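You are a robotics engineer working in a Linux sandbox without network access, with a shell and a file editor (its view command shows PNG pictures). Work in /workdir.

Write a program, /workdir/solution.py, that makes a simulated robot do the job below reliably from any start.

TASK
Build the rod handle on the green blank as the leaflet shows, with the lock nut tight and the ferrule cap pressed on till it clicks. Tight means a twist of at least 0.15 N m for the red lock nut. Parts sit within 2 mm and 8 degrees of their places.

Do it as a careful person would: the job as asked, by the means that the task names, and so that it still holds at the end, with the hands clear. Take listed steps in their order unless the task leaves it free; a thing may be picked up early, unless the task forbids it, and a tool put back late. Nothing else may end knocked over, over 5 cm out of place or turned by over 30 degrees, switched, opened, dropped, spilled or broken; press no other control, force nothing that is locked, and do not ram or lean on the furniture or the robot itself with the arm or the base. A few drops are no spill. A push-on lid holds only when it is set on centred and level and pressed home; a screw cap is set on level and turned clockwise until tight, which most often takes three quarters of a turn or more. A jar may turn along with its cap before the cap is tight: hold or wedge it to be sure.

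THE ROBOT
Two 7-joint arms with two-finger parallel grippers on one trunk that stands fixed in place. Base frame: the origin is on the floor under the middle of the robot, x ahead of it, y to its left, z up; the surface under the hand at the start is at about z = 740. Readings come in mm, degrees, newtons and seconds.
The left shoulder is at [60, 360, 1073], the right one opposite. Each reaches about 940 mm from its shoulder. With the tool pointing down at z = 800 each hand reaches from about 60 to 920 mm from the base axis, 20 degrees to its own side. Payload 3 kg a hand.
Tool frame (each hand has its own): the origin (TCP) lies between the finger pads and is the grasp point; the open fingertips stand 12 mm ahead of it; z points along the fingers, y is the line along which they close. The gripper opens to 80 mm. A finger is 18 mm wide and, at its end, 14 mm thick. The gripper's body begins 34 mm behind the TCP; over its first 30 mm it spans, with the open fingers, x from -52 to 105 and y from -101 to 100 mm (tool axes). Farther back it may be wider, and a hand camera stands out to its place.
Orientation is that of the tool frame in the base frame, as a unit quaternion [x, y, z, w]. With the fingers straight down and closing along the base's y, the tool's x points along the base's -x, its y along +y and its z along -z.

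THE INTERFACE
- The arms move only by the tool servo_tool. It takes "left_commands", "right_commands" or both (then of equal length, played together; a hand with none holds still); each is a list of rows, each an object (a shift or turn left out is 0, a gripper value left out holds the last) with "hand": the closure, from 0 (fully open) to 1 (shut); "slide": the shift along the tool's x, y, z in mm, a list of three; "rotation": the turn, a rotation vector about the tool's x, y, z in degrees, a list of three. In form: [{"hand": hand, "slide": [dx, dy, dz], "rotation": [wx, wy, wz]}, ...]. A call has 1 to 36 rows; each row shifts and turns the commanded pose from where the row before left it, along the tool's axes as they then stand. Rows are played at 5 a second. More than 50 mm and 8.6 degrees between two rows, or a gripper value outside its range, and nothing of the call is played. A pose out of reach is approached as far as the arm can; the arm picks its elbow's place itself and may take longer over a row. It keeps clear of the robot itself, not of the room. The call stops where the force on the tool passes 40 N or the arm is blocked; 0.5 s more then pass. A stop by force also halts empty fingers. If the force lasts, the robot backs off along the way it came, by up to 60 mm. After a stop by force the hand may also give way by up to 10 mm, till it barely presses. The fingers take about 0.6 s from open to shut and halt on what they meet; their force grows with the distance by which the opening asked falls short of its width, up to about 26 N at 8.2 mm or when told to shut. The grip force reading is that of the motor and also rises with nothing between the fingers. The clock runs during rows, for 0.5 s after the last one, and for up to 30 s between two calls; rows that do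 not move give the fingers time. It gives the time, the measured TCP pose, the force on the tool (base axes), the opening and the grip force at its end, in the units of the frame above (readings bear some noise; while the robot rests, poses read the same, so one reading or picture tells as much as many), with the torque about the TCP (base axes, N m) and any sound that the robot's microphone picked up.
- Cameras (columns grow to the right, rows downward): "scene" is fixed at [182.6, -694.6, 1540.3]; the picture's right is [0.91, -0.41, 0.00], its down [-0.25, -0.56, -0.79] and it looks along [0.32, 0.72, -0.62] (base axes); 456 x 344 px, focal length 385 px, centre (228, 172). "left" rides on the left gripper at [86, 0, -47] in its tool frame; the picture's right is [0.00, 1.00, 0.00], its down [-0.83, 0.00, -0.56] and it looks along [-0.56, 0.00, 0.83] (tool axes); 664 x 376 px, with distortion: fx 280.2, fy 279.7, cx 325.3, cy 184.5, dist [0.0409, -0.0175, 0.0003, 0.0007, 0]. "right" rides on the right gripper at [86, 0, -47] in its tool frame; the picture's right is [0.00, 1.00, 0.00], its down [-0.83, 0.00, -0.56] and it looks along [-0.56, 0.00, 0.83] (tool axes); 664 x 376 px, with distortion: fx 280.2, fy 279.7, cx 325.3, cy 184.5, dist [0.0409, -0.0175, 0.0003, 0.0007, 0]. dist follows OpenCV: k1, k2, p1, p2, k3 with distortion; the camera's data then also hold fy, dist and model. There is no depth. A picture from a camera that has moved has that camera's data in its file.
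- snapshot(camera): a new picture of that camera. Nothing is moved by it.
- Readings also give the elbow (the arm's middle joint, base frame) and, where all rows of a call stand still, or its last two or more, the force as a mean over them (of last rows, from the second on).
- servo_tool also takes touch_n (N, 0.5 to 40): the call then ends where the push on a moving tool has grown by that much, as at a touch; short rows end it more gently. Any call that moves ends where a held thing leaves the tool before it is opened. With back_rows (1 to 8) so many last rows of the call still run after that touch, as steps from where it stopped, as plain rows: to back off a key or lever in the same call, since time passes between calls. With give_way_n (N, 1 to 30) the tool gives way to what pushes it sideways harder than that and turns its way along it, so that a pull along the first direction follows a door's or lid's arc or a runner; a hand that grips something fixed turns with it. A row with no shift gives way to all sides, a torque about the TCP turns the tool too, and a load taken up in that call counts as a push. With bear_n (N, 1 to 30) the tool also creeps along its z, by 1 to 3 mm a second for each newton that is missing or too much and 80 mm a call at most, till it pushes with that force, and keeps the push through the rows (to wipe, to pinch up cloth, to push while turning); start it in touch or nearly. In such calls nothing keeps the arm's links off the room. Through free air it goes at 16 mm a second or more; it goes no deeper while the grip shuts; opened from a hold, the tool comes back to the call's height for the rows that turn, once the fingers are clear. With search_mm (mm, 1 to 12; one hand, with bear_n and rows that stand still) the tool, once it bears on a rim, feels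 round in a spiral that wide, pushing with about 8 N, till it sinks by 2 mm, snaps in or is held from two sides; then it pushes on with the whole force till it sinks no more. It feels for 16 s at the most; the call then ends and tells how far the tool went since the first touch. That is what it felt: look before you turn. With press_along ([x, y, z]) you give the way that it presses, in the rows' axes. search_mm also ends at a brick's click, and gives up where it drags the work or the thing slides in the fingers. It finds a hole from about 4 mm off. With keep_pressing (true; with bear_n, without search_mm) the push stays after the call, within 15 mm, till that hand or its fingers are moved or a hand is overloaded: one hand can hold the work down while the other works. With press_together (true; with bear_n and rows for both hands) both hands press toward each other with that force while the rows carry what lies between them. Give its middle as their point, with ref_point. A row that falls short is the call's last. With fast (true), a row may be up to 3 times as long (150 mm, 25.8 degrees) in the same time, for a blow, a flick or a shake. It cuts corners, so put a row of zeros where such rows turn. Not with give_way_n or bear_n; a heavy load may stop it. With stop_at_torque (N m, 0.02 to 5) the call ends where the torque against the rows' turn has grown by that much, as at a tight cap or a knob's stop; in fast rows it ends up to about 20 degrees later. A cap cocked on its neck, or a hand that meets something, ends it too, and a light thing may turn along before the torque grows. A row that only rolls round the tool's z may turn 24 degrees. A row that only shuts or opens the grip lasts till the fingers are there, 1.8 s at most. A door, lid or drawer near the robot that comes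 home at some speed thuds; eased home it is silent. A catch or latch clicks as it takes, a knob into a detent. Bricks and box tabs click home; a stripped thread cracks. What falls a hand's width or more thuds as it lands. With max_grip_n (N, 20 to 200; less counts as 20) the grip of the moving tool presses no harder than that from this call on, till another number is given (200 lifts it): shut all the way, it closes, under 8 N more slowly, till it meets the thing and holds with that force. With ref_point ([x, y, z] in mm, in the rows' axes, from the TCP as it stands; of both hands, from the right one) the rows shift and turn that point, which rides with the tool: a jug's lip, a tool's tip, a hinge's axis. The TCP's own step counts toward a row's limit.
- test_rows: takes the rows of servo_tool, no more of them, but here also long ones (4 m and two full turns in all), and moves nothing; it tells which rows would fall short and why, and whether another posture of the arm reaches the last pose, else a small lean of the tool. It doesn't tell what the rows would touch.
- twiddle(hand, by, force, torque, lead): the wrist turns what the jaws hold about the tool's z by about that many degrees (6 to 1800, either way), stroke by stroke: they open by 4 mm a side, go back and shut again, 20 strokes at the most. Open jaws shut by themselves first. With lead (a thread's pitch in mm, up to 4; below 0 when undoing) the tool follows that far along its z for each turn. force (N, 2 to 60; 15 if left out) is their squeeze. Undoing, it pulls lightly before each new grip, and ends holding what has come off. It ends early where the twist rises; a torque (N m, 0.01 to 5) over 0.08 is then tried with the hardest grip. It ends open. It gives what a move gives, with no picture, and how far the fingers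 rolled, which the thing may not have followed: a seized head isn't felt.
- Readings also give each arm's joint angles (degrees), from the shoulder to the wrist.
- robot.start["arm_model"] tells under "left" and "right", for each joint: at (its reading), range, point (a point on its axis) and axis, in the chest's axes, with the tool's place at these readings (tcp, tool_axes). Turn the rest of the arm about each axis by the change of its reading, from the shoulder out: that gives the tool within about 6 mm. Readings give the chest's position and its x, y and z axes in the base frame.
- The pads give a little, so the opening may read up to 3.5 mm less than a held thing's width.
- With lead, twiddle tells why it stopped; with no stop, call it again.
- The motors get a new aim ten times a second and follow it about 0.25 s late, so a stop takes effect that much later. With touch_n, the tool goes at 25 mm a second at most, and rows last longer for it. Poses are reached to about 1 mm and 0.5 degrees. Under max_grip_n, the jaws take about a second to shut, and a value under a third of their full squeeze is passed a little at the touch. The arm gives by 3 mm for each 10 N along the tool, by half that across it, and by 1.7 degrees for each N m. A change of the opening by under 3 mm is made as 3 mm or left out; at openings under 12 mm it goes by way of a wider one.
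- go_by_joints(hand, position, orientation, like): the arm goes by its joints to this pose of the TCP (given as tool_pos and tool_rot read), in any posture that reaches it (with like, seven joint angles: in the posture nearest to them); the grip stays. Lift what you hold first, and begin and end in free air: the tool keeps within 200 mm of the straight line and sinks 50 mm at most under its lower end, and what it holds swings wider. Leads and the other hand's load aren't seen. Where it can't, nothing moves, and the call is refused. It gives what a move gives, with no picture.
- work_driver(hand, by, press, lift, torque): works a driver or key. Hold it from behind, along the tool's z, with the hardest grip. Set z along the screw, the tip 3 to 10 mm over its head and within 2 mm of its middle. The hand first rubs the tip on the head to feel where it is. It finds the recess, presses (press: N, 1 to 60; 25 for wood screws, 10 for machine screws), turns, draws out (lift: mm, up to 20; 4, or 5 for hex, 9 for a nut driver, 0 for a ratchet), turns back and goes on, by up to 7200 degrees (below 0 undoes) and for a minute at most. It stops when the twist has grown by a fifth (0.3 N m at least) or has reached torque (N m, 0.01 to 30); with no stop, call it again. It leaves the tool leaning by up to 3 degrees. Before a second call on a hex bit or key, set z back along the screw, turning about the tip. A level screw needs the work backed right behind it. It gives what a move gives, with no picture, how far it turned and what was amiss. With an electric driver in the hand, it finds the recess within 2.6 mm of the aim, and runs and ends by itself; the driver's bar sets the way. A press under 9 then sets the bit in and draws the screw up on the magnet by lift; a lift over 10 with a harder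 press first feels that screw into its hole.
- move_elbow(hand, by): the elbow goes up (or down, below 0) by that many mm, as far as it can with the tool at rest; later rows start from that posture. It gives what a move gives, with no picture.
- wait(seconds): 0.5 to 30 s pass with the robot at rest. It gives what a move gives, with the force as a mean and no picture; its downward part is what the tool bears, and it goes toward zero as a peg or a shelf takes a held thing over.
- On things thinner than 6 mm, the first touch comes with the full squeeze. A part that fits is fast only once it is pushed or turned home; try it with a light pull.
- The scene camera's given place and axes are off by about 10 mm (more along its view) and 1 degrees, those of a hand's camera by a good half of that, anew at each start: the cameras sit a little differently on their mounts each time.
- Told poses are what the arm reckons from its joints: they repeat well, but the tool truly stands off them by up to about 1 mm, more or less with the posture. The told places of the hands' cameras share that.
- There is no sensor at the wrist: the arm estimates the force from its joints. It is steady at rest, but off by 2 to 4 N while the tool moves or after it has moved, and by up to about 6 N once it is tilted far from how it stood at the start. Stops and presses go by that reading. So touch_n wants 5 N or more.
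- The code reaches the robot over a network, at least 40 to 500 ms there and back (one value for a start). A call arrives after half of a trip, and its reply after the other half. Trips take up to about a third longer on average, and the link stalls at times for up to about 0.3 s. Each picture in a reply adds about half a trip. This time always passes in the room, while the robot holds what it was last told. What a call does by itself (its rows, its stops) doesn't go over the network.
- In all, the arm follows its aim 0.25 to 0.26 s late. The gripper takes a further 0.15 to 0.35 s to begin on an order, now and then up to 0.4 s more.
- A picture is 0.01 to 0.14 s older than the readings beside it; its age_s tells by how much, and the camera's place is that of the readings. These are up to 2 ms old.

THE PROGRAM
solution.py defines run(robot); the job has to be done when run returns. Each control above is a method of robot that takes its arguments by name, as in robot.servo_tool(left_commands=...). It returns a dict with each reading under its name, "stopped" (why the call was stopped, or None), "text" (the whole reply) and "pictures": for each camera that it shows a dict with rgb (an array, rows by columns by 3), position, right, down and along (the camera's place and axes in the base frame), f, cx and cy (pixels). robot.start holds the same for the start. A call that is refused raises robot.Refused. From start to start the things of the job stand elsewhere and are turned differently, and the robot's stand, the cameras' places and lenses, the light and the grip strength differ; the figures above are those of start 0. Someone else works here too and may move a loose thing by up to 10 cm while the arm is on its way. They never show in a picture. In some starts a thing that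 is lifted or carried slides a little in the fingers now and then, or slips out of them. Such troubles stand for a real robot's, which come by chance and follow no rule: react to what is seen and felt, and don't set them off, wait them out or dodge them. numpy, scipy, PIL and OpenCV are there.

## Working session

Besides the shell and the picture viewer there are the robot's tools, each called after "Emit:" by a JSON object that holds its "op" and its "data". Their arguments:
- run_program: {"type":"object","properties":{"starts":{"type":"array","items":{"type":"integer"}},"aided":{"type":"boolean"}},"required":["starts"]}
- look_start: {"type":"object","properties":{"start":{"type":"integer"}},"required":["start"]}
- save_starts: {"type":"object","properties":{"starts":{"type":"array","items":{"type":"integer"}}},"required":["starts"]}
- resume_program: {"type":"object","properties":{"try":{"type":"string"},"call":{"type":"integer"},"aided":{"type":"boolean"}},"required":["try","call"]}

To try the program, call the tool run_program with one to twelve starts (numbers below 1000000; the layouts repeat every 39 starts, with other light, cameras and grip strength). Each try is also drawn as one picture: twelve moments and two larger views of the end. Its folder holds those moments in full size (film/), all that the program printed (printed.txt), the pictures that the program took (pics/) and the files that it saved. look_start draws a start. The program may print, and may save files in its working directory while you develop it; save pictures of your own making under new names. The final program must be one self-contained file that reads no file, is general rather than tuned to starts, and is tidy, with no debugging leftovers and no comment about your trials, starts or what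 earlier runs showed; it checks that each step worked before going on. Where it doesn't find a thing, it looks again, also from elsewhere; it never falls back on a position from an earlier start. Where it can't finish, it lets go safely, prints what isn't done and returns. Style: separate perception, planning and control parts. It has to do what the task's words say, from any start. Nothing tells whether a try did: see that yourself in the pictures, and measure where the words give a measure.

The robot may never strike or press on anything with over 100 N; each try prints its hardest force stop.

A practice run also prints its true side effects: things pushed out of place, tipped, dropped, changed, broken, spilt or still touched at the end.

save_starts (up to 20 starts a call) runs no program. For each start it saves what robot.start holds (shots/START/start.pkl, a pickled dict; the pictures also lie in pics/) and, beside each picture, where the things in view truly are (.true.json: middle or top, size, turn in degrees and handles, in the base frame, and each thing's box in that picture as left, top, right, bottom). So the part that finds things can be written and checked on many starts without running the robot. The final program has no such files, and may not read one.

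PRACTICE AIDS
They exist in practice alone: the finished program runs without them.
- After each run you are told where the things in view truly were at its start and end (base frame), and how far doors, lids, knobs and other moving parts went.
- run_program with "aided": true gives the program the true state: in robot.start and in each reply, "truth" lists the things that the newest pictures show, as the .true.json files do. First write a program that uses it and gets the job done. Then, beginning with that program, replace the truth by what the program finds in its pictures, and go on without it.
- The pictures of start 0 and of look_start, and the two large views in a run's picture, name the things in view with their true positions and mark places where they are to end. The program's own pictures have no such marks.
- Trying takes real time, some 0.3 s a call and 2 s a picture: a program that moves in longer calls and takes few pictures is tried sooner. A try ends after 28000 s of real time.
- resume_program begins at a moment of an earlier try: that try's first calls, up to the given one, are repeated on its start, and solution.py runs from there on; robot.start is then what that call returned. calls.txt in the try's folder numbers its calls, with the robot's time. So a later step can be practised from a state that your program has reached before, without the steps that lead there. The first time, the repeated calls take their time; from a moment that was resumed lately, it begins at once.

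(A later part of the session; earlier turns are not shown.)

```bash
cd /workdir; cat src/a_head.py src/b_shapes.py src/c_view.py
```

```text
"""Builds the rod handle of the leaflet on the green blank.

Lengths are in mm and angles in degrees; places are in the robot's base frame unless noted.
"""
from collections import Counter, namedtuple
from copy import copy
from dataclasses import dataclass
from functools import cached_property

import cv2
import numpy as np
from scipy.optimize import least_squares
from scipy.spatial.distance import cdist
from scipy.spatial.transform import Rotation

# ======================================================================================
# Geometry
# ======================================================================================

UP = np.array([0.0, 0.0, 1.0])
FINGERS_DOWN = np.diag([-1.0, 1.0, -1.0])
TABLE_Z = 740.0


def unit(v):
    v = np.asarray(v, float)
    return v / np.maximum(np.linalg.norm(v, axis=-1, keepdims=True), 1e-9)


def turn(vector):
    """The rotation matrix of a rotation vector in degrees."""
    return cv2.Rodrigues(np.radians(np.asarray(vector, float)))[0]


def turn_vector(matrix):
    return np.degrees(Rotation.from_matrix(matrix).as_rotvec())


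def tool_axes(yaw, tilt=0.0):
    """Fingers down, then tilted about the closing line (below 0: camera low), then yawed."""
    return turn([0, 0, yaw]) @ turn([0, tilt, 0]) @ FINGERS_DOWN


def axes_along(axis):
    """A rotation that takes z to the given direction by the shortest way."""
    cross = np.cross(UP, axis)
    angle = np.degrees(np.arctan2(np.linalg.norm(cross), axis[2]))
    return turn(angle * (unit(cross) if np.linalg.norm(cross) > 1e-6 else np.array([1.0, 0, 0])))


class Pose(namedtuple("Pose", "p R")):
    """A place and an orientation."""

    def apply(self, points):
        return np.asarray(points, float) @ self.R.T + self.p

    def local(self, points):
        return (np.asarray(points, float) - self.p) @ self.R

    def times(self, other):
        return Pose(self.apply(other.p), self.R @ other.R)

    def inverse(self):
        return Pose(-self.p @ self.R, self.R.T)

    def shifted(self, shift):
        return Pose(self.p + shift, self.R)

    def toward(self, other, share):
        return Pose(self.p + share * (other.p - self.p), self.R @ turn(share * turn_vector(self.R.T @ other.R)))

    def distance(self, other):
        """How far the other pose is shifted and turned."""
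        return np.linalg.norm(other.p - self.p), np.linalg.norm(turn_vector(self.R.T @ other.R))


def circle(radius, z, count=24):
    angle = np.linspace(0, 2 * np.pi, count, endpoint=False)
    return np.c_[radius * np.cos(angle), radius * np.sin(angle), np.full(count, z)]


def standing(x, y, z, yaw=0.0):
    return Pose(np.array([x, y, z], float), turn([0, 0, yaw]))
# ======================================================================================
# The things of the job
# ======================================================================================

OUTLINE_SPACING = 1.6


@dataclass(frozen=True)
class Turned:
    """A turned shape: (height, radius) from its foot up, and the radius of its bore."""
    profile: tuple
    bore: float = 0.0
    blind: bool = False

    @property
    def height(self):
        return self.profile[-1][0]

    @property
    def radius(self):
        return max(r for _, r in self.profile)

    def radius_at(self, z):
        return np.interp(z, *zip(*self.profile))

    @cached_property
    def hull(self):
        """Points on the circles where the profile bends."""
        return np.vstack([circle(radius, z, 16) for z, radius in self.profile])

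    @cached_property
    def reversible(self):
        """Whether it is the same either way up."""
        return not self.blind and all(abs(self.radius_at(self.height - z) - r) < 0.1 for z, r in self.profile)

    @cached_property
    def lying_pitch(self):
        """The angle between its axis and the vertical when it lies on its side."""
        centred = self.hull - self.height / 2 * UP
        return max(np.arange(85, 100, 0.1), key=lambda pitch: (centred @ turn([0, pitch, 0])[2]).min())

    def hides(self, points, eye):
        """Which points the shape hides from the eye (all in the shape's own frame)."""
        steps = np.geomspace(0.8, 1.3 * max(self.height, 2 * self.radius), 24)
        path = points[:, None] + steps[:, None] * unit(eye - points)[:, None]
        r, z = np.hypot(path[..., 0], path[..., 1]), path[..., 2]
        hollow = 0.0 if self.blind else self.bore + 0.1
        return ((z > 0.05) & (z < self.height - 0.05) & (r >= hollow) & (r < self.radius_at(z) - 0.1)).any(axis=1)

    @cached_property
    def rims(self):
        """The points and directions of the circles where two faces meet, those faces' normals, and if it shows."""
        corners = np.array([(0.0, self.bore), *self.profile, (self.height, 0.0 if self.blind else self.bore)])
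        after = unit(np.roll(corners, -1, axis=0) - corners)
        rims = []
        for (z, r), first, second in zip(corners, np.roll(after, 1, axis=0), after):
            angle = np.linspace(0, 2 * np.pi, int(2 * np.pi * r / OUTLINE_SPACING), endpoint=False)[:, None]
            out = np.cos(angle) * [1, 0, 0] + np.sin(angle) * [0, 1, 0]
            beside_wider = ((np.linalg.norm(corners - (z, r), axis=1) < 1.7) & (corners[:, 1] > r)).any()
            shows = first @ second < 0.78 and not beside_wider
            rims.append((r * out + z * UP, np.cross(UP, out), first[0] * out - first[1] * UP,
                         second[0] * out - second[1] * UP, np.full(len(angle), shows)))
        return [np.concatenate(values) for values in zip(*rims)]

    def outline(self, eye):
        """Points and directions of the edges that are seen from the eye."""
        points, directions, first, second, shows = self.rims
        first, second = (((eye - points) * normals).sum(axis=1) > 0 for normals in (first, second))
        edge = (first != second) | (first & shows)
        points, directions = [points[edge]], [directions[edge]]
        away, bearing = np.hypot(eye[0], eye[1]), np.arctan2(eye[1], eye[0])
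        for (z0, r0), (z1, r1) in zip(self.profile, self.profile[1:]):
            if z1 - z0 < 2.5:
                continue
            grazing = (r0 + (r1 - r0) / (z1 - z0) * (eye[2] - z0)) / max(away, 1e-6)
            if abs(grazing) >= 1:
                continue
            seen_length = (z1 - z0) * away / np.hypot(away, eye[2] - z1)
            share = np.linspace(0, 1, int(seen_length / OUTLINE_SPACING) + 2)[1:-1, None]
            for angle in bearing + np.array([1, -1]) * np.arccos(grazing):
                low, high = (np.array([r * np.cos(angle), r * np.sin(angle), z]) for z, r in ((z0, r0), (z1, r1)))
                points.append(low + share * (high - low))
                directions.append(0 * share + unit(high - low))
        points, directions = np.vstack(points), np.vstack(directions)
        seen = ~self.hides(points, eye)
        return points[seen], directions[seen]


class Plate:
    """The square plate that carries the blank."""
    half, height = 54.8, 8.0

    def outline(self, eye, spacing=3.0):
        along = np.arange(5 - self.half, self.half - 4, spacing)[:, None]
        points, directions = [], []
        for out in np.array([[1.0, 0, 0], [0, 1, 0], [-1, 0, 0], [0, -1, 0]]):
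            direction = np.cross(UP, out)
            z = 0.0 if eye @ out > self.half else self.height
            points.append(self.half * out + along * direction + z * UP)
            directions.append(0 * along + direction)
        return np.vstack(points), np.vstack(directions)


@dataclass(frozen=True)
class BareBlank:
    """The blank from some height over the table up to its tip."""
    start: float

    def outline(self, eye):
        length = BLANK_HEIGHT - self.start
        rod = Turned(((0, BLANK_RADIUS), (length - 1.5, BLANK_RADIUS), (length, BLANK_RADIUS - 1.5)))
        points, directions = rod.outline(eye - self.start * UP)
        keep = points[:, 2] > 1
        return points[keep] + self.start * UP, directions[keep]


@dataclass(frozen=True)
class Threaded:
    """A part on the blank, where its bore is filled and some of it is hidden."""
    shape: Turned

    def shows(self, points, eye):
        if self.shape.blind:
            return np.ones(len(points), bool)
        filling = Turned(((0, self.shape.bore), (self.shape.height + 50, self.shape.bore)))
        return (np.hypot(points[:, 0], points[:, 1]) > self.shape.bore + 0.5) & ~filling.hides(points, eye)

    def outline(self, eye):
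        points, directions = self.shape.outline(eye)
        shows = self.shows(points, eye)
        return points[shows], directions[shows]


@dataclass(frozen=True)
class Pads:
    """The dark finger pads' front and back edges on the camera's side, in the tool's frame."""
    opening: float

    def outline(self, eye=None):
        front = np.c_[np.full(14, 8.8), np.linspace(2, 7.5, 14), np.full(14, 9.0)]
        back = np.c_[np.full(18, 8.8), np.full(18, 9.45), np.linspace(-6, 6, 18)]
        points = np.vstack([front, back]) + [0, self.opening / 2, 0]
        directions = np.repeat([[0, 1.0, 0], [0, 0, -1.0]], [14, 18], axis=0)
        return np.vstack([points, points * [1, -1, 1]]), np.vstack([directions, directions * [1, 1, -1]])


PLATE = Plate()
BLANK_HEIGHT, BLANK_RADIUS, CHUCK_HEIGHT = 271.0, 5.85, 26.0


@dataclass(frozen=True)
class Kind:
    """A kind of part.

    tone and leeway: the colour of its top against the table's wood (see tones) and how much that varies;
    hold: the height of the grip over its foot; rise: how much it adds to the handle.
    """
    name: str
    shape: Turned
    tone: tuple
    leeway: tuple
    hold: float
    rise: float
    shiny: bool = False


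def ring(radius, height, bevel, bore=6.3):
    return Turned(((0, radius - bevel), (bevel, radius), (height - bevel, radius), (height, radius - bevel)), bore)


BUTT = Kind("rubber butt ring", Turned(((0, 13.5), (1.5, 15.6), (4.5, 17), (14, 17), (18, 15.7)), 6.3),
            (-0.63, -0.21, -0.32), (0.3, 0.1, 0.13), hold=16, rise=18)
PALE = Kind("pale cork ring", ring(16, 12.7, 0.3), (0.23, -0.03, 0.07), (0.17, 0.07, 0.12), hold=14.5, rise=12.7)
DARK = Kind("dark cork ring", PALE.shape, (-0.63, 0.11, -0.06), (0.3, 0.1, 0.12), hold=14.5, rise=12.7)
TRIM = Kind("gold trim ring", ring(15, 8, 0.8), (0, 0.04, 0.54), (0.45, 0.12, 0.2), hold=14.5, rise=8, shiny=True)
SEAT = Kind("reel seat", Turned(((0, 13), (0.5, 13.5), (14.5, 13.5), (16, 12), (16.01, 10.8), (42, 10.8), (42.01, 9.5),
                                 (73, 9.5), (74, 8.7)), 6.3),
            (-0.5, -0.15, -0.25), (0.45, 0.12, 0.15), hold=60, rise=42, shiny=True)
HOOD = Kind("sliding hood", ring(13.5, 13, 1.0, bore=10.0), (0.3, -0.19, -0.27), (0.45, 0.1, 0.15),
            hold=14.5, rise=13, shiny=True)
NUT = Kind("red lock nut", ring(14, 13, 0.7, bore=10.0), (-0.6, 0.85, -0.05), (0.6, 0.35, 0.22), hold=14.5, rise=19)
GRIP = Kind("tapered fore grip", Turned(((0, 12.8), (2, 14.5), (32.5, 11), (34, 10)), 6.3),
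            (-0.64, -0.17, -0.28), (0.3, 0.11, 0.14), hold=22, rise=34)
CHECK = Kind("winding check", Turned(((0, 10.4), (0.6, 11), (5.5, 11), (9, 7.7)), 6.3),
             (-0.2, 0.07, 0.45), (0.5, 0.13, 0.24), hold=14.5, rise=9)
CAP = Kind("yellow ferrule cap", Turned(((0, 9), (0.5, 9.4), (15, 9.4), (18, 7.5)), 6.1, blind=True),
           (0.08, -0.04, 0.96), (0.35, 0.1, 0.25), hold=17, rise=0)
LEAFLET_ORDER = (BUTT, PALE, DARK, PALE, PALE, DARK, PALE, TRIM, SEAT, HOOD, NUT, GRIP, CHECK, CAP)
KINDS = tuple(dict.fromkeys(LEAFLET_ORDER))
NUT_TRAVEL, CAP_DEPTH = 6.0, 11.0  # how far the loose nut rests over its seat, and how deep the loose cap sits
# ======================================================================================
# Perception: pictures and edges
# ======================================================================================


def tones(rgb):
    """Brightness, red over green and green over blue, as logarithms."""
    r, g, b = np.moveaxis(np.log(np.asarray(rgb, np.float32) + 8), -1, 0)
    return np.stack([(r + g + b) / 3, r - g, g - b], axis=-1)


def paleness(tone):
    return -(tone[..., 1] + tone[..., 2])


def camera_pose(picture):
    axes = np.array([picture["right"], picture["down"], picture["along"]], float).T
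    return Pose(np.array(picture["position"], float), Rotation.from_matrix(axes).as_matrix())


class View:
    """A hand camera's picture with the camera's pose and the fingers that stand in it."""

    def __init__(self, picture, tool, opening, mount):
        self.tool, self.opening = tool, opening
        self.set_mount(mount)
        self.focal = np.array([picture["f"], picture.get("fy", picture["f"])], float)
        self.centre = np.array([picture["cx"], picture["cy"]], float)
        self.dist = np.array(picture.get("dist", np.zeros(5)), float)
        self.image = cv2.GaussianBlur(np.asarray(picture["rgb"], np.float32), (0, 0), 0.6)
        self.size = np.array(self.image.shape[1::-1])
        level = cv2.GaussianBlur(self.image.mean(axis=2), (0, 0), 2.0)[..., None] + 30
        self.slope = [cv2.Sobel(self.image, cv2.CV_32F, *d, scale=1 / 8) / level for d in ((1, 0), (0, 1))]

    def set_mount(self, mount):
        """Takes the camera to sit at this pose in the tool's frame."""
        self.mount, self.pose = mount, self.tool.times(mount)
        vars(self).pop("uncovered", None)

    @cached_property
    def tones(self):
        """Each pixel's tones less those of the wood around it."""
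        found = tones(self.image)
        coarse = cv2.resize(found, None, fx=0.25, fy=0.25, interpolation=cv2.INTER_AREA)
        warm = paleness(coarse) < -0.35
        usual = np.median(coarse[warm] if warm.any() else coarse.reshape(-1, 3), axis=0)
        wood = (np.abs(coarse - usual) < (0.6, 0.1, 0.13)).all(axis=2).astype(np.float32)[..., None]
        total, share = cv2.GaussianBlur(wood * coarse, (0, 0), 8), cv2.GaussianBlur(wood, (0, 0), 8)[..., None]
        return found - cv2.resize((total + 0.02 * usual) / (share + 0.02), tuple(self.size))

    @cached_property
    def uncovered(self):
        """1 at the pixels that lie clear of the fingers, of the picture's rim and of what was covered, else 0."""
        mask = np.pad(np.ones(self.size[::-1] - 4, np.float32), 2)
        for low, high in self.fingers(4.0):
            self.cover(self.tool.apply(np.where(list(np.ndindex(2, 2, 2)), high, low)), mask)
        return mask

    def cover(self, points, mask=None):
        """Marks the pixels as covered that a convex thing with these corners takes up."""
        points = points[self.pose.local(points)[:, 2] > 15]
        if len(points):
            hull = cv2.convexHull(self.project(points).astype(np.int32))
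            cv2.fillConvexPoly(self.uncovered if mask is None else mask, hull, 0)

    def fingers(self, margin):
        """Opposite corners of the boxes that hold the fingers, in the tool's frame."""
        return [np.array([[-9 - margin, side * (self.opening / 2 - margin), -34],
                          [9 + margin, side * (self.opening / 2 + thick + margin), front + margin]])
                for side in (1, -1) for thick, front in ((15.0, 9.0), (28.0, -8.0))]

    def pixels(self, in_camera):
        depth = in_camera[..., 2]
        x, y = (np.clip(in_camera[..., i] / np.maximum(depth, 1e-3), -2, 2) for i in (0, 1))
        k1, k2, p1, p2, k3 = self.dist
        r2 = x * x + y * y
        scale = 1 + np.minimum(r2, 3) * (k1 + np.minimum(r2, 3) * (k2 + np.minimum(r2, 3) * k3))
        bent = np.stack([x * scale + 2 * p1 * x * y + p2 * (r2 + 2 * x * x),
                         y * scale + p1 * (r2 + 2 * y * y) + 2 * p2 * x * y], axis=-1)
        return bent * self.focal + self.centre

    def project(self, points):
        return self.pixels(self.pose.local(points))

    def sees(self, points, margin=0.3):
        """Which points are in the picture and not behind the fingers, these grown by the margin."""
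        uv = self.project(points)
        seen = ((uv > 2) & (uv < self.size - 3)).all(axis=-1)
        if margin is None:
            return seen
        eye, ends = self.tool.local(self.pose.p), self.tool.local(points)
        rays = np.where(np.abs(ends - eye) < 1e-6, 1e-6, ends - eye)
        for corners in self.fingers(margin):
            a, b = (corners[0] - eye) / rays, (corners[1] - eye) / rays
            enter, leave = np.minimum(a, b).max(axis=-1), np.maximum(a, b).min(axis=-1)
            seen &= ~((enter < leave) & (enter < 1))
        return seen

    def sample(self, uv, image=None):
        flat = np.asarray(uv, np.float32).reshape(-1, uv.shape[-2], 2)
        values = cv2.remap(self.image if image is None else image, flat, None, cv2.INTER_LINEAR,
                           borderMode=cv2.BORDER_REPLICATE)
        return values.reshape(uv.shape[:-1] + (-1,))

    def tones_at(self, points):
        return self.sample(self.project(points), self.tones)

    def contrast(self, uv, normals):
        """How steeply the colour changes along the normals, as a share of the brightness."""
        change = sum(self.sample(uv, slope) * normals[..., i, None] for i, slope in enumerate(self.slope))
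        return np.linalg.norm(change, axis=-1)

    def trace(self, in_camera, directions):
        """The pixels of outline points, and the outline's normals there."""
        uv = self.pixels(in_camera)
        along = unit(self.pixels(in_camera + 0.1 * directions) - uv)
        return uv, along[:, ::-1] * [1, -1]

    def nearest_edges(self, uv, normals, reach):
        """How far along each normal the likeliest edge lies, and its contrast."""
        offsets = np.arange(-reach - 2.0, reach + 2.25, 0.5)
        line = uv[:, None] + offsets[:, None] * normals[:, None]
        along = (normals[:, ::-1] * [1, -1])[:, None]
        colour = sum(self.sample(line + s * along) for s in (-1, 0, 1)) / 3
        steep = np.linalg.norm(colour[:, 5:-1] - colour[:, 1:-5], axis=-1) / 2
        before, here, after = steep[:, :-2], steep[:, 1:-1], steep[:, 2:]
        near, far = colour[:, :-8].mean(axis=2), colour[:, 8:].mean(axis=2)
        contrast = np.where((here >= before) & (here > after), here / ((near + far) / 2 + 30), 0)
        offsets = offsets[4:-4]
        best = np.arange(len(uv)), (np.sqrt(contrast) * np.exp(-0.5 * (offsets / (0.7 * reach)) ** 2)).argmax(axis=1)
        fine = np.clip(0.25 * (before - after) / np.minimum(before + after - 2 * here, -1e-6), -0.25, 0.25)
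        glare = 0.5 * (far - near) / (far + near + 1)  # blur makes the brighter side look wider
        return (offsets + fine + glare)[best], contrast[best]


EDGE_CONTRAST = 0.035
Marks = namedtuple("Marks", "index points edges normals weight")


def edge_weight(contrast):
    return contrast ** 2 / (contrast ** 2 + EDGE_CONTRAST ** 2)


def seen_outline(view, shape, pose, margin=0.3):
    """The outline of a shape at a pose, as far as the view shows it."""
    points, directions = shape.outline(pose.local(view.pose.p))
    seen = view.sees(pose.apply(points), None if isinstance(shape, Pads) else margin)
    return points[seen], directions[seen]


def outline_scores(view, shape, pose, shifts):
    """How well the shape's outline lies on edges of the picture, for each shift of the pose."""
    points, directions = seen_outline(view, shape, pose)
    if len(points) < 12:
        return np.zeros(len(shifts))
    some = slice(None, None, 1 + len(points) // 120)
    points, directions = pose.apply(points[some]), directions[some] @ pose.R.T
    _, normals = view.trace(view.pose.local(points), directions @ view.pose.R)
    uv = view.project(points + shifts[:, None])
    across, along = view.contrast(uv, normals), view.contrast(uv, normals[:, ::-1] * [1, -1])
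    return edge_weight(np.maximum(across - along, 0)).mean(axis=1)


def shift_grid(reach, step, first=(1, 0, 0), second=(0, 1, 0)):
    a, b = np.meshgrid(*2 * [np.arange(-reach, reach + step / 2, step)])
    return a.reshape(-1, 1) * first + b.reshape(-1, 1) * second


def fit_outlines(sightings, place, spread, reaches=(3.0, 2.0, 1.5), start=None):
    """Fits numbers so that outlines fall on the edges of pictures.

    sightings: (view, shape) pairs; place(numbers, view, shape) gives the shape's pose in that camera's frame;
    spread: how far each number is expected from zero. Gives the numbers and, for each sighting, the
    share of its outline that lies on edges.
    """
    spread = np.asarray(spread, float)
    numbers = np.zeros(len(spread)) if start is None else np.array(start, float)
    support = np.zeros(len(sightings))
    for reach in reaches:
        marks = []
        for index, (view, shape) in enumerate(sightings):
            pose = place(numbers, view, shape)
            points, directions = seen_outline(view, shape, view.pose.times(pose))
            if len(points) >= 8:
                uv, normals = view.trace(pose.apply(points), directions @ pose.R.T)
                offsets, contrast = view.nearest_edges(uv, normals, reach)
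                marks.append(Marks(index, points, uv + offsets[:, None] * normals, normals, edge_weight(contrast)))
        if not marks:
            break

        def misses(values):
            return [((sightings[m.index][0].pixels(place(values, *sightings[m.index]).apply(m.points)) - m.edges)
                     * m.normals).sum(axis=1) for m in marks]

        miss = np.concatenate(misses(numbers))
        slopes = np.array([(np.concatenate(misses(numbers + step)) - miss) / 0.01
                           for step in 0.01 * np.eye(len(numbers))]).T
        change = np.zeros(len(numbers))
        for tolerance in np.geomspace(reach, max(0.25 * reach, 0.4), 5):
            weight = np.concatenate([m.weight for m in marks]) / (1 + ((miss + slopes @ change) / tolerance) ** 2) ** 2
            normal = slopes.T @ (weight[:, None] * slopes) + np.diag(spread ** -2.0)
            change = -np.linalg.solve(normal, slopes.T @ (weight * miss) + numbers / spread ** 2)
        numbers = numbers + change
        for m, miss in zip(marks, misses(numbers)):
            support[m.index] = np.mean(m.weight * np.exp(-0.5 * (miss / 0.6) ** 2))
    return numbers, support
```

```bash
cd /workdir; cat src/d_fixture.py src/e_parts.py src/e_rfallen.py
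```

```text
# ======================================================================================
# Perception: the plate, the blank and the cameras' mounts
# ======================================================================================

MAP_STEP = 2.0
MAP_X, MAP_Y = np.arange(220.0, 1000, MAP_STEP), np.arange(-960.0, 900, MAP_STEP)


def map_place(row, column):
    return np.array([MAP_X[0] + row * MAP_STEP, MAP_Y[0] + column * MAP_STEP])


def map_pixels(view, height):
    """The view's pixel for each cell of the map, laid on a level plane at that height over the table."""
    return view.project(np.stack(np.broadcast_arrays(MAP_X[:, None], MAP_Y[None, :], TABLE_Z + height), axis=-1))


def table_map(view, height):
    """The view's tones laid out on a level plane over the table, and where it sees that plane."""
    uv = map_pixels(view, height)
    return view.sample(uv, view.tones), view.sample(uv, view.uncovered)[..., 0] > 0.99


def ring_mean(values, inner, outer):
    span = np.arange(-int(outer / MAP_STEP), int(outer / MAP_STEP) + 1) * MAP_STEP
    radius = np.hypot(span[:, None], span[None, :])
    ring = ((radius >= inner) & (radius <= outer)).astype(np.float32)
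    return cv2.filter2D(values.astype(np.float32), -1, ring / ring.sum(), borderType=cv2.BORDER_CONSTANT)


def find_plate(view):
    """The plate's pose and how sure that is: a grey square with a bright middle and wood all round."""
    tone, seen = table_map(view, PLATE.height)
    grey, wood = seen & (paleness(tone) > 0.36), seen & (np.abs(paleness(tone)) < 0.22)
    score = ring_mean(grey & (tone[..., 0] < 0.35), 30, 52) * ring_mean(wood, 82, 100) * ring_mean(grey, 0, 52)
    x, y = map_place(*np.unravel_index(score.argmax(), score.shape))
    shifts = shift_grid(12, 2.0)
    trials = [(outline_scores(view, PLATE, standing(x, y, TABLE_Z, yaw), shifts), yaw) for yaw in range(-45, 45, 3)]
    scores, yaw = max(trials, key=lambda trial: trial[0].max())
    x, y, _ = shifts[scores.argmax()] + (x, y, 0)

    def place(numbers):
        return standing(x + numbers[0], y + numbers[1], TABLE_Z + numbers[2], yaw + numbers[3])

    numbers, support = fit_outlines([(view, PLATE)], lambda n, v, _: v.pose.inverse().times(place(n)), [3, 3, 6, 3])
    return place(numbers), min(score.max(), support[0])


def shift_by_pads(views):
    """Roughly how far the camera sits off its told place, from where the dark pads show."""
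    shifts = (shift_grid(20, 1.25) + np.arange(-30, 31, 2.5)[:, None, None] * UP).reshape(-1, 3)
    scores = np.zeros(len(shifts))
    for view in views:
        points, directions = (values[::3] for values in Pads(view.opening).outline())
        tool = view.mount.inverse()
        _, outward = view.trace(tool.apply(points), directions @ tool.R.T)
        uv = view.pixels(tool.apply(points) - shifts[:, None])
        outside, inside = (tones(view.sample(uv + step * outward))[..., 0] for step in (2.5, -2.5))
        scores += np.minimum(outside - inside, 0.8).mean(axis=1)
    return shifts[scores.argmax()]


def calibrate(views, plate):
    """The camera's true pose in the tool's frame, the blank's foot, and how well the views agree with both.

    The views show the pads, the plate and the bare blank from several sides.
    """
    told = views[0].mount

    def mount(numbers):
        return told.times(Pose(numbers[:3], turn(numbers[3:6])))

    def foot(numbers):
        return Pose(plate.p * [1, 1, 0] + [numbers[6], numbers[7], TABLE_Z], plate.R @ turn([0, 0, numbers[8]]))

    def place(numbers, view, shape):
        return view.tool.times(mount(numbers)).inverse().times(view.tool if isinstance(shape, Pads) else foot(numbers))

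    def adopt(numbers):
        for view in views:
            view.set_mount(mount(numbers))

    spread = np.array([8, 8, 12, 0.7, 0.7, 0.7, 10, 10, 2.0])
    rough = np.r_[shift_by_pads(views), np.zeros(6)]
    adopt(rough)
    marks = []
    for view in views:
        pads = Pads(view.opening)
        marks += [(view, pads, point, view.project(view.tool.apply(point))) for point in pads.outline()[0][[0, -1]]]
        for shape, point, step in ((PLATE, PLATE.height * UP, 1.0), (BareBlank(150.0), BLANK_HEIGHT * UP, 0.6)):
            if view.sees(foot(rough).apply(point)):
                shifts = shift_grid(20, step)
                shift = shifts[outline_scores(view, shape, foot(rough), shifts).argmax()]
                marks.append((view, shape, point, view.project(foot(rough).apply(point) + shift)))

    def misses(numbers):
        return np.concatenate([view.pixels(place(numbers, view, shape).apply(point)) - uv
                               for view, shape, point, uv in marks] + [numbers / spread])

    numbers = least_squares(misses, rough, loss="soft_l1").x
    sightings = [(view, shape) for view in views for shape in (Pads(view.opening), PLATE, BareBlank(CHUCK_HEIGHT + 10))]
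    for reaches in ((6.0, 4.0, 3.0), (2.0, 1.5)):
        adopt(numbers)
        numbers, support = fit_outlines(sightings, place, spread, reaches, start=numbers)
    adopt(numbers)
    return mount(numbers), foot(numbers), support.reshape(-1, 3)
# ======================================================================================
# Perception: the loose parts
# ======================================================================================

PART_SCORE = 0.36
UPRIGHT, LYING, UPSIDE_DOWN = 0, 90, 180


@dataclass(eq=False)
class Part:
    """A loose part: the pose of its foot, with z along its axis, and how well the pictures bear it out."""
    kind: Kind
    pose: Pose
    score: float = 0.0

    @property
    def middle(self):
        return self.pose.apply(self.kind.shape.height / 2 * UP)

    @property
    def attitude(self):
        return (UPSIDE_DOWN, LYING, UPRIGHT)[round(1 + self.pose.R[2, 2])]


def likeness(kind, tone):
    """From 0 to 1, how much tones look like the kind's top."""
    match = np.exp(-0.5 * (((tone - np.float32(kind.tone)) / np.float32(kind.leeway)) ** 2).sum(axis=-1))
    return np.maximum(match, 0.8 * np.clip((tone[..., 0] - 0.35) / 0.15, 0, 1)) if kind.shiny else match


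def darkness(tone):
    return np.clip((-tone[..., 0] - 0.2) / 0.7, 0, 1)


def woodness(tone):
    """From 0 to 1, how much tones look like wood, lit or in shade."""
    return np.exp(-0.5 * ((tone[..., 1:] / (0.09, 0.14)) ** 2).sum(axis=-1)) * np.clip((tone[..., 0] + 1.1) / 0.5, 0, 1)


def top_radii(shape):
    """The radii between which a part's top shows its own colour."""
    outer, inner = shape.profile[-1][1], 0.0 if shape.blind else shape.bore
    return inner + 0.3 * (outer - inner), inner + 0.75 * (outer - inner)


def likely_places(view, kinds):
    """Where the view shows a ring of some kind's colour and size, with a dark hole if it has one."""
    maps = {height: table_map(view, height) for height in {round(kind.shape.height) for kind in kinds}}
    for kind in kinds:
        tone, seen = maps[round(kind.shape.height)]
        like, (inner, outer), rim = likeness(kind, tone) * seen, top_radii(kind.shape), kind.shape.radius
        score = ring_mean(like, inner - 0.8, outer + 0.8) * ring_mean(woodness(tone) * seen, rim + 4, rim + 12)
        if not kind.shape.blind:
            score *= ring_mean(darkness(tone), 0, 3)
        rows, columns = np.nonzero((score == cv2.dilate(score, np.ones((13, 13)))) & (score > 0.04))
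        for i in np.argsort(-score[rows, columns])[:LEAFLET_ORDER.count(kind) + 3]:
            yield kind, standing(*map_place(rows[i], columns[i]), TABLE_Z)


def colour_score(view, kind, pose):
    """From 0 to 1, how well the colours at and around a standing part agree with its kind."""
    shape = kind.shape
    top = np.vstack([circle(radius, shape.height) for radius in top_radii(shape)])
    score = np.sqrt(np.mean(likeness(kind, view.tones_at(pose.apply(top)))))
    if not shape.blind:
        score *= 0.2 + 0.8 * np.max(darkness(view.tones_at(pose.apply(circle(0.5 * shape.bore, shape.height, 8)))))
    around = np.vstack([circle(r + 4.5, z) for z, r in (shape.profile[0], shape.profile[-1])])
    eye = pose.local(view.pose.p)
    grown = Turned(tuple((z, r + 3) for z, r in shape.profile))
    around = around[~grown.hides(around, eye) & ~grown.hides(around, 2 * around - eye)]
    return score * (0.3 + 0.7 * np.mean(woodness(view.tones_at(pose.apply(around))))) if len(around) else score


def shows_part(view, kind, pose):
    points = pose.apply(np.vstack([circle(r, z, 8) for z, r in (kind.shape.profile[0], kind.shape.profile[-1])]))
    return view.sample(view.project(points), view.uncovered).mean() > 0.8


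def measure_part(views, kind, pose, reaches=(2.5, 1.5)):
    """A standing part near the pose, fitted to the views that show it, and scored by the best two."""
    views = [view for view in views if shows_part(view, kind, pose)]
    if not views:
        return Part(kind, pose, 0.0)
    shift, support = fit_outlines([(view, kind.shape) for view in views],
                                  lambda n, view, _: view.pose.inverse().times(pose.shifted([n[0], n[1], 0])), [3, 3], reaches)
    pose = pose.shifted([*shift, 0])
    scores = sorted(np.sqrt(share) * colour_score(view, kind, pose) for view, share in zip(views, support))
    return Part(kind, pose, float(np.mean(scores[-2:])))


def find_standing(views, kinds):
    """The standing parts that the views show, likeliest first; of two at one place only the likelier."""
    tried = []
    for view in views:
        for kind, pose in likely_places(view, kinds):
            if not any(part.kind is kind and part.pose.distance(pose)[0] < 4 for part in tried):
                tried.append(measure_part(views, kind, pose))
    parts = []
    for part in sorted(tried, key=lambda part: -part.score):
        if part.score > PART_SCORE and not any(explains(better, part, views) for better in parts):
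            parts.append(part)
    return parts


def explains(better, part, views):
    """Whether a part may be no more than another reading of a better one."""
    if np.linalg.norm(part.pose.p - better.pose.p) < part.kind.shape.radius + better.kind.shape.radius - 4:
        return True
    tops = np.array([thing.pose.apply(thing.kind.shape.height * UP) for thing in (better, part)])
    in_line = any(shows_part(view, part.kind, part.pose) and np.linalg.norm(np.subtract(*view.project(tops))) < 7
                  for view in views)
    return in_line and part.score < 0.75 * better.score


def cover_fixture(view, foot, built):
    """Keeps the blank, and what is built on it up to that height, out of the search for parts."""
    for radius, low, high in ((24, 8, CHUCK_HEIGHT), (18, CHUCK_HEIGHT, built), (7.5, built, BLANK_HEIGHT)):
        for z0, z1 in zip(np.linspace(low, high, 5), np.linspace(low, high, 5)[1:]):
            view.cover(foot.apply(np.vstack([circle(radius, z, 12) for z in (z0, z1)])))


def find_backdrop(views, foot):
    """The map's cells at and behind the foot of whatever stands pale and wide at the back: leaflets and the wall."""
    pale, wood = np.zeros((2, len(MAP_X), len(MAP_Y)), bool)
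    for view in views:
        tone, seen = table_map(view, 0.0)
        pale |= seen & (paleness(tone) > 0.3)
        wood |= seen & (woodness(tone) > 0.5)
    standing_there = (pale & ~wood & (MAP_X[:, None] > foot.p[0] + 70)).astype(np.uint8)
    standing_there = cv2.morphologyEx(standing_there, cv2.MORPH_OPEN, np.ones((2, 27), np.uint8))
    return np.maximum.accumulate(cv2.dilate(standing_there, np.ones((3, 5), np.uint8)), axis=0) > 0
# ======================================================================================
# Perception: parts in any attitude
# ======================================================================================

FALLEN_SCORE, CLOSE_SCORE = 0.4, 0.25


def ground_at(foot, place):
    """The point of the table or of the plate under a place."""
    on_plate = np.abs(foot.local(place)[:2]).max() < PLATE.half
    return np.array([place[0], place[1], TABLE_Z + on_plate * PLATE.height])


def resting_pose(shape, ground, attitude, heading):
    """The pose of a shape that rests with its middle over a point of the ground."""
    R = turn([0, 0, heading]) @ turn([0, shape.lying_pitch if attitude == LYING else attitude, 0])
    return Pose(ground - shape.height / 2 * R[:, 2] * [1, 1, 0] - (shape.hull @ R[2]).min() * UP, R)


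def upper_likeness(view, part):
    """From 0 to 1, how much the surface of a part that faces up has its kind's colour."""
    kind, shape = part.kind, part.kind.shape
    if part.attitude == LYING:
        heights = np.linspace(max(kind.hold - 14, 0.2 * shape.height), min(kind.hold + 10, 0.8 * shape.height), 5)
        points = part.pose.apply(np.vstack([circle(shape.radius_at(z), z) for z in heights])).reshape(5, -1, 3)
        points = points[:, np.argsort(points[0, :, 2])[-5:]].reshape(-1, 3)
    elif part.attitude == UPRIGHT:
        points = part.pose.apply(np.vstack([circle(radius, shape.height) for radius in top_radii(shape)]))
    else:
        points = part.pose.apply(circle((shape.bore + shape.profile[0][1]) / 2, 0))
    return np.mean(likeness(kind, view.tones_at(points)))


def attitude_trials(views, kind, ground, shifts):
    """For each way that a part can rest near a point of the ground, where it best fits the views' edges; best first."""
    shape, trials = kind.shape, []
    ways = [(UPRIGHT, 0), (UPSIDE_DOWN, 0)] + [(LYING, heading) for heading in range(0, 360, 15)]
    for attitude, heading in ways:
        if not shape.reversible or (attitude != UPSIDE_DOWN and heading < 180):
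            pose = resting_pose(shape, ground, attitude, heading)
            scores = np.mean([outline_scores(view, shape, pose, shifts) for view in views], axis=0)
            trials.append(Part(kind, pose.shifted(shifts[scores.argmax()]), scores.max()))
    return sorted(trials, key=lambda part: -part.score)


def fit_resting(views, part):
    """A resting part fitted to the views, and for each the share of its outline that it bears out."""
    middle, lying = part.middle, part.attitude == LYING

    def place(numbers):
        spin = turn([0, 0, numbers[2] * lying])
        return Pose(middle + [numbers[0], numbers[1], 0] + spin @ (part.pose.p - middle), spin @ part.pose.R)

    numbers, support = fit_outlines([(view, part.kind.shape) for view in views],
                                    lambda n, view, _: view.pose.inverse().times(place(n)), [3, 3, 8])
    return Part(part.kind, place(numbers), float(support.mean())), support


def telling_trials(trials):
    """The best two trials, and the best of each other attitude and of the other way round."""
    chosen = trials[:2]
    for trial in trials:
        if all(trial.pose.R[:, 2] @ other.pose.R[:, 2] < 0.6 for other in chosen):
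            chosen.append(trial)
    return chosen


def measure_closely(view, part, foot):
    """A part that the view shows from near by, fitted anew; in another attitude if that fits clearly better."""
    ground = ground_at(foot, part.middle)
    trials = attitude_trials([view], part.kind, ground, shift_grid(7, 1.0))
    fits = [fit_resting([view], trial)[0] for trial in telling_trials(trials)]
    return max(fits, key=lambda fit: fit.score + 0.05 * (fit.pose.R[:, 2] @ part.pose.R[:, 2] > 0.9))


def odd_places(views, kind, known, backdrop, count=10):
    """Where the views agree on a patch of the kind's colour with edges round it, apart from the known parts."""
    total, seen_by = np.zeros((2, len(MAP_X), len(MAP_Y)), np.float32)
    for view in views:
        uv = map_pixels(view, 1.5 * kind.shape.radius)
        seen = view.sample(uv, view.uncovered)[..., 0] > 0.99
        edges = edge_weight(np.linalg.norm(np.dstack(view.slope), axis=-1) / 1.5)
        colour = ring_mean(likeness(kind, view.sample(uv, view.tones)) * seen, 0, 6)
        total += np.sqrt(np.maximum(colour * ring_mean(view.sample(uv, edges)[..., 0] * seen, 0, 20), 0)) * seen
        seen_by += seen
    score = total / (seen_by + 1) * ~backdrop
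    for part in known:
        score[np.hypot(MAP_X[:, None] - part.middle[0], MAP_Y - part.middle[1]) < part.kind.shape.radius + 5] = 0
    rows, columns = np.nonzero((score == cv2.dilate(score, np.ones((15, 15)))) & (score > 0.05))
    return [np.r_[map_place(rows[i], columns[i]), TABLE_Z] for i in np.argsort(-score[rows, columns])[:count]]


def find_fallen(views, kind, known, foot, backdrop):
    """Parts of that kind in any attitude, apart from the known parts; likeliest first."""
    found = []
    for place in odd_places(views, kind, known, backdrop):
        ground = ground_at(foot, place)
        showing = [view for view in views if shows_part(view, kind, standing(*ground))]
        showing = sorted(showing, key=lambda view: np.linalg.norm(view.pose.p - ground))[:4]
        if len(showing) >= 2:
            shifts = shift_grid(6 + 0.3 * max(kind.shape.height, 20), 2.0)
            for trial in telling_trials(attitude_trials(showing, kind, ground, shifts)):
                part, support = fit_resting(showing, trial)
                scores = [share * upper_likeness(view, part) ** 0.3 for view, share in zip(showing, support)]
                part.score = float(np.mean(sorted(scores)[-3:]))
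                if part.score > FALLEN_SCORE and not any(overlap(part, other) for other in known):
                    found.append(part)
    return sorted(found, key=lambda part: -part.score)


def overlap(part, other):
    return np.linalg.norm((part.middle - other.middle)[:2]) < 0.5 * (part.kind.shape.radius + other.kind.shape.radius)
```

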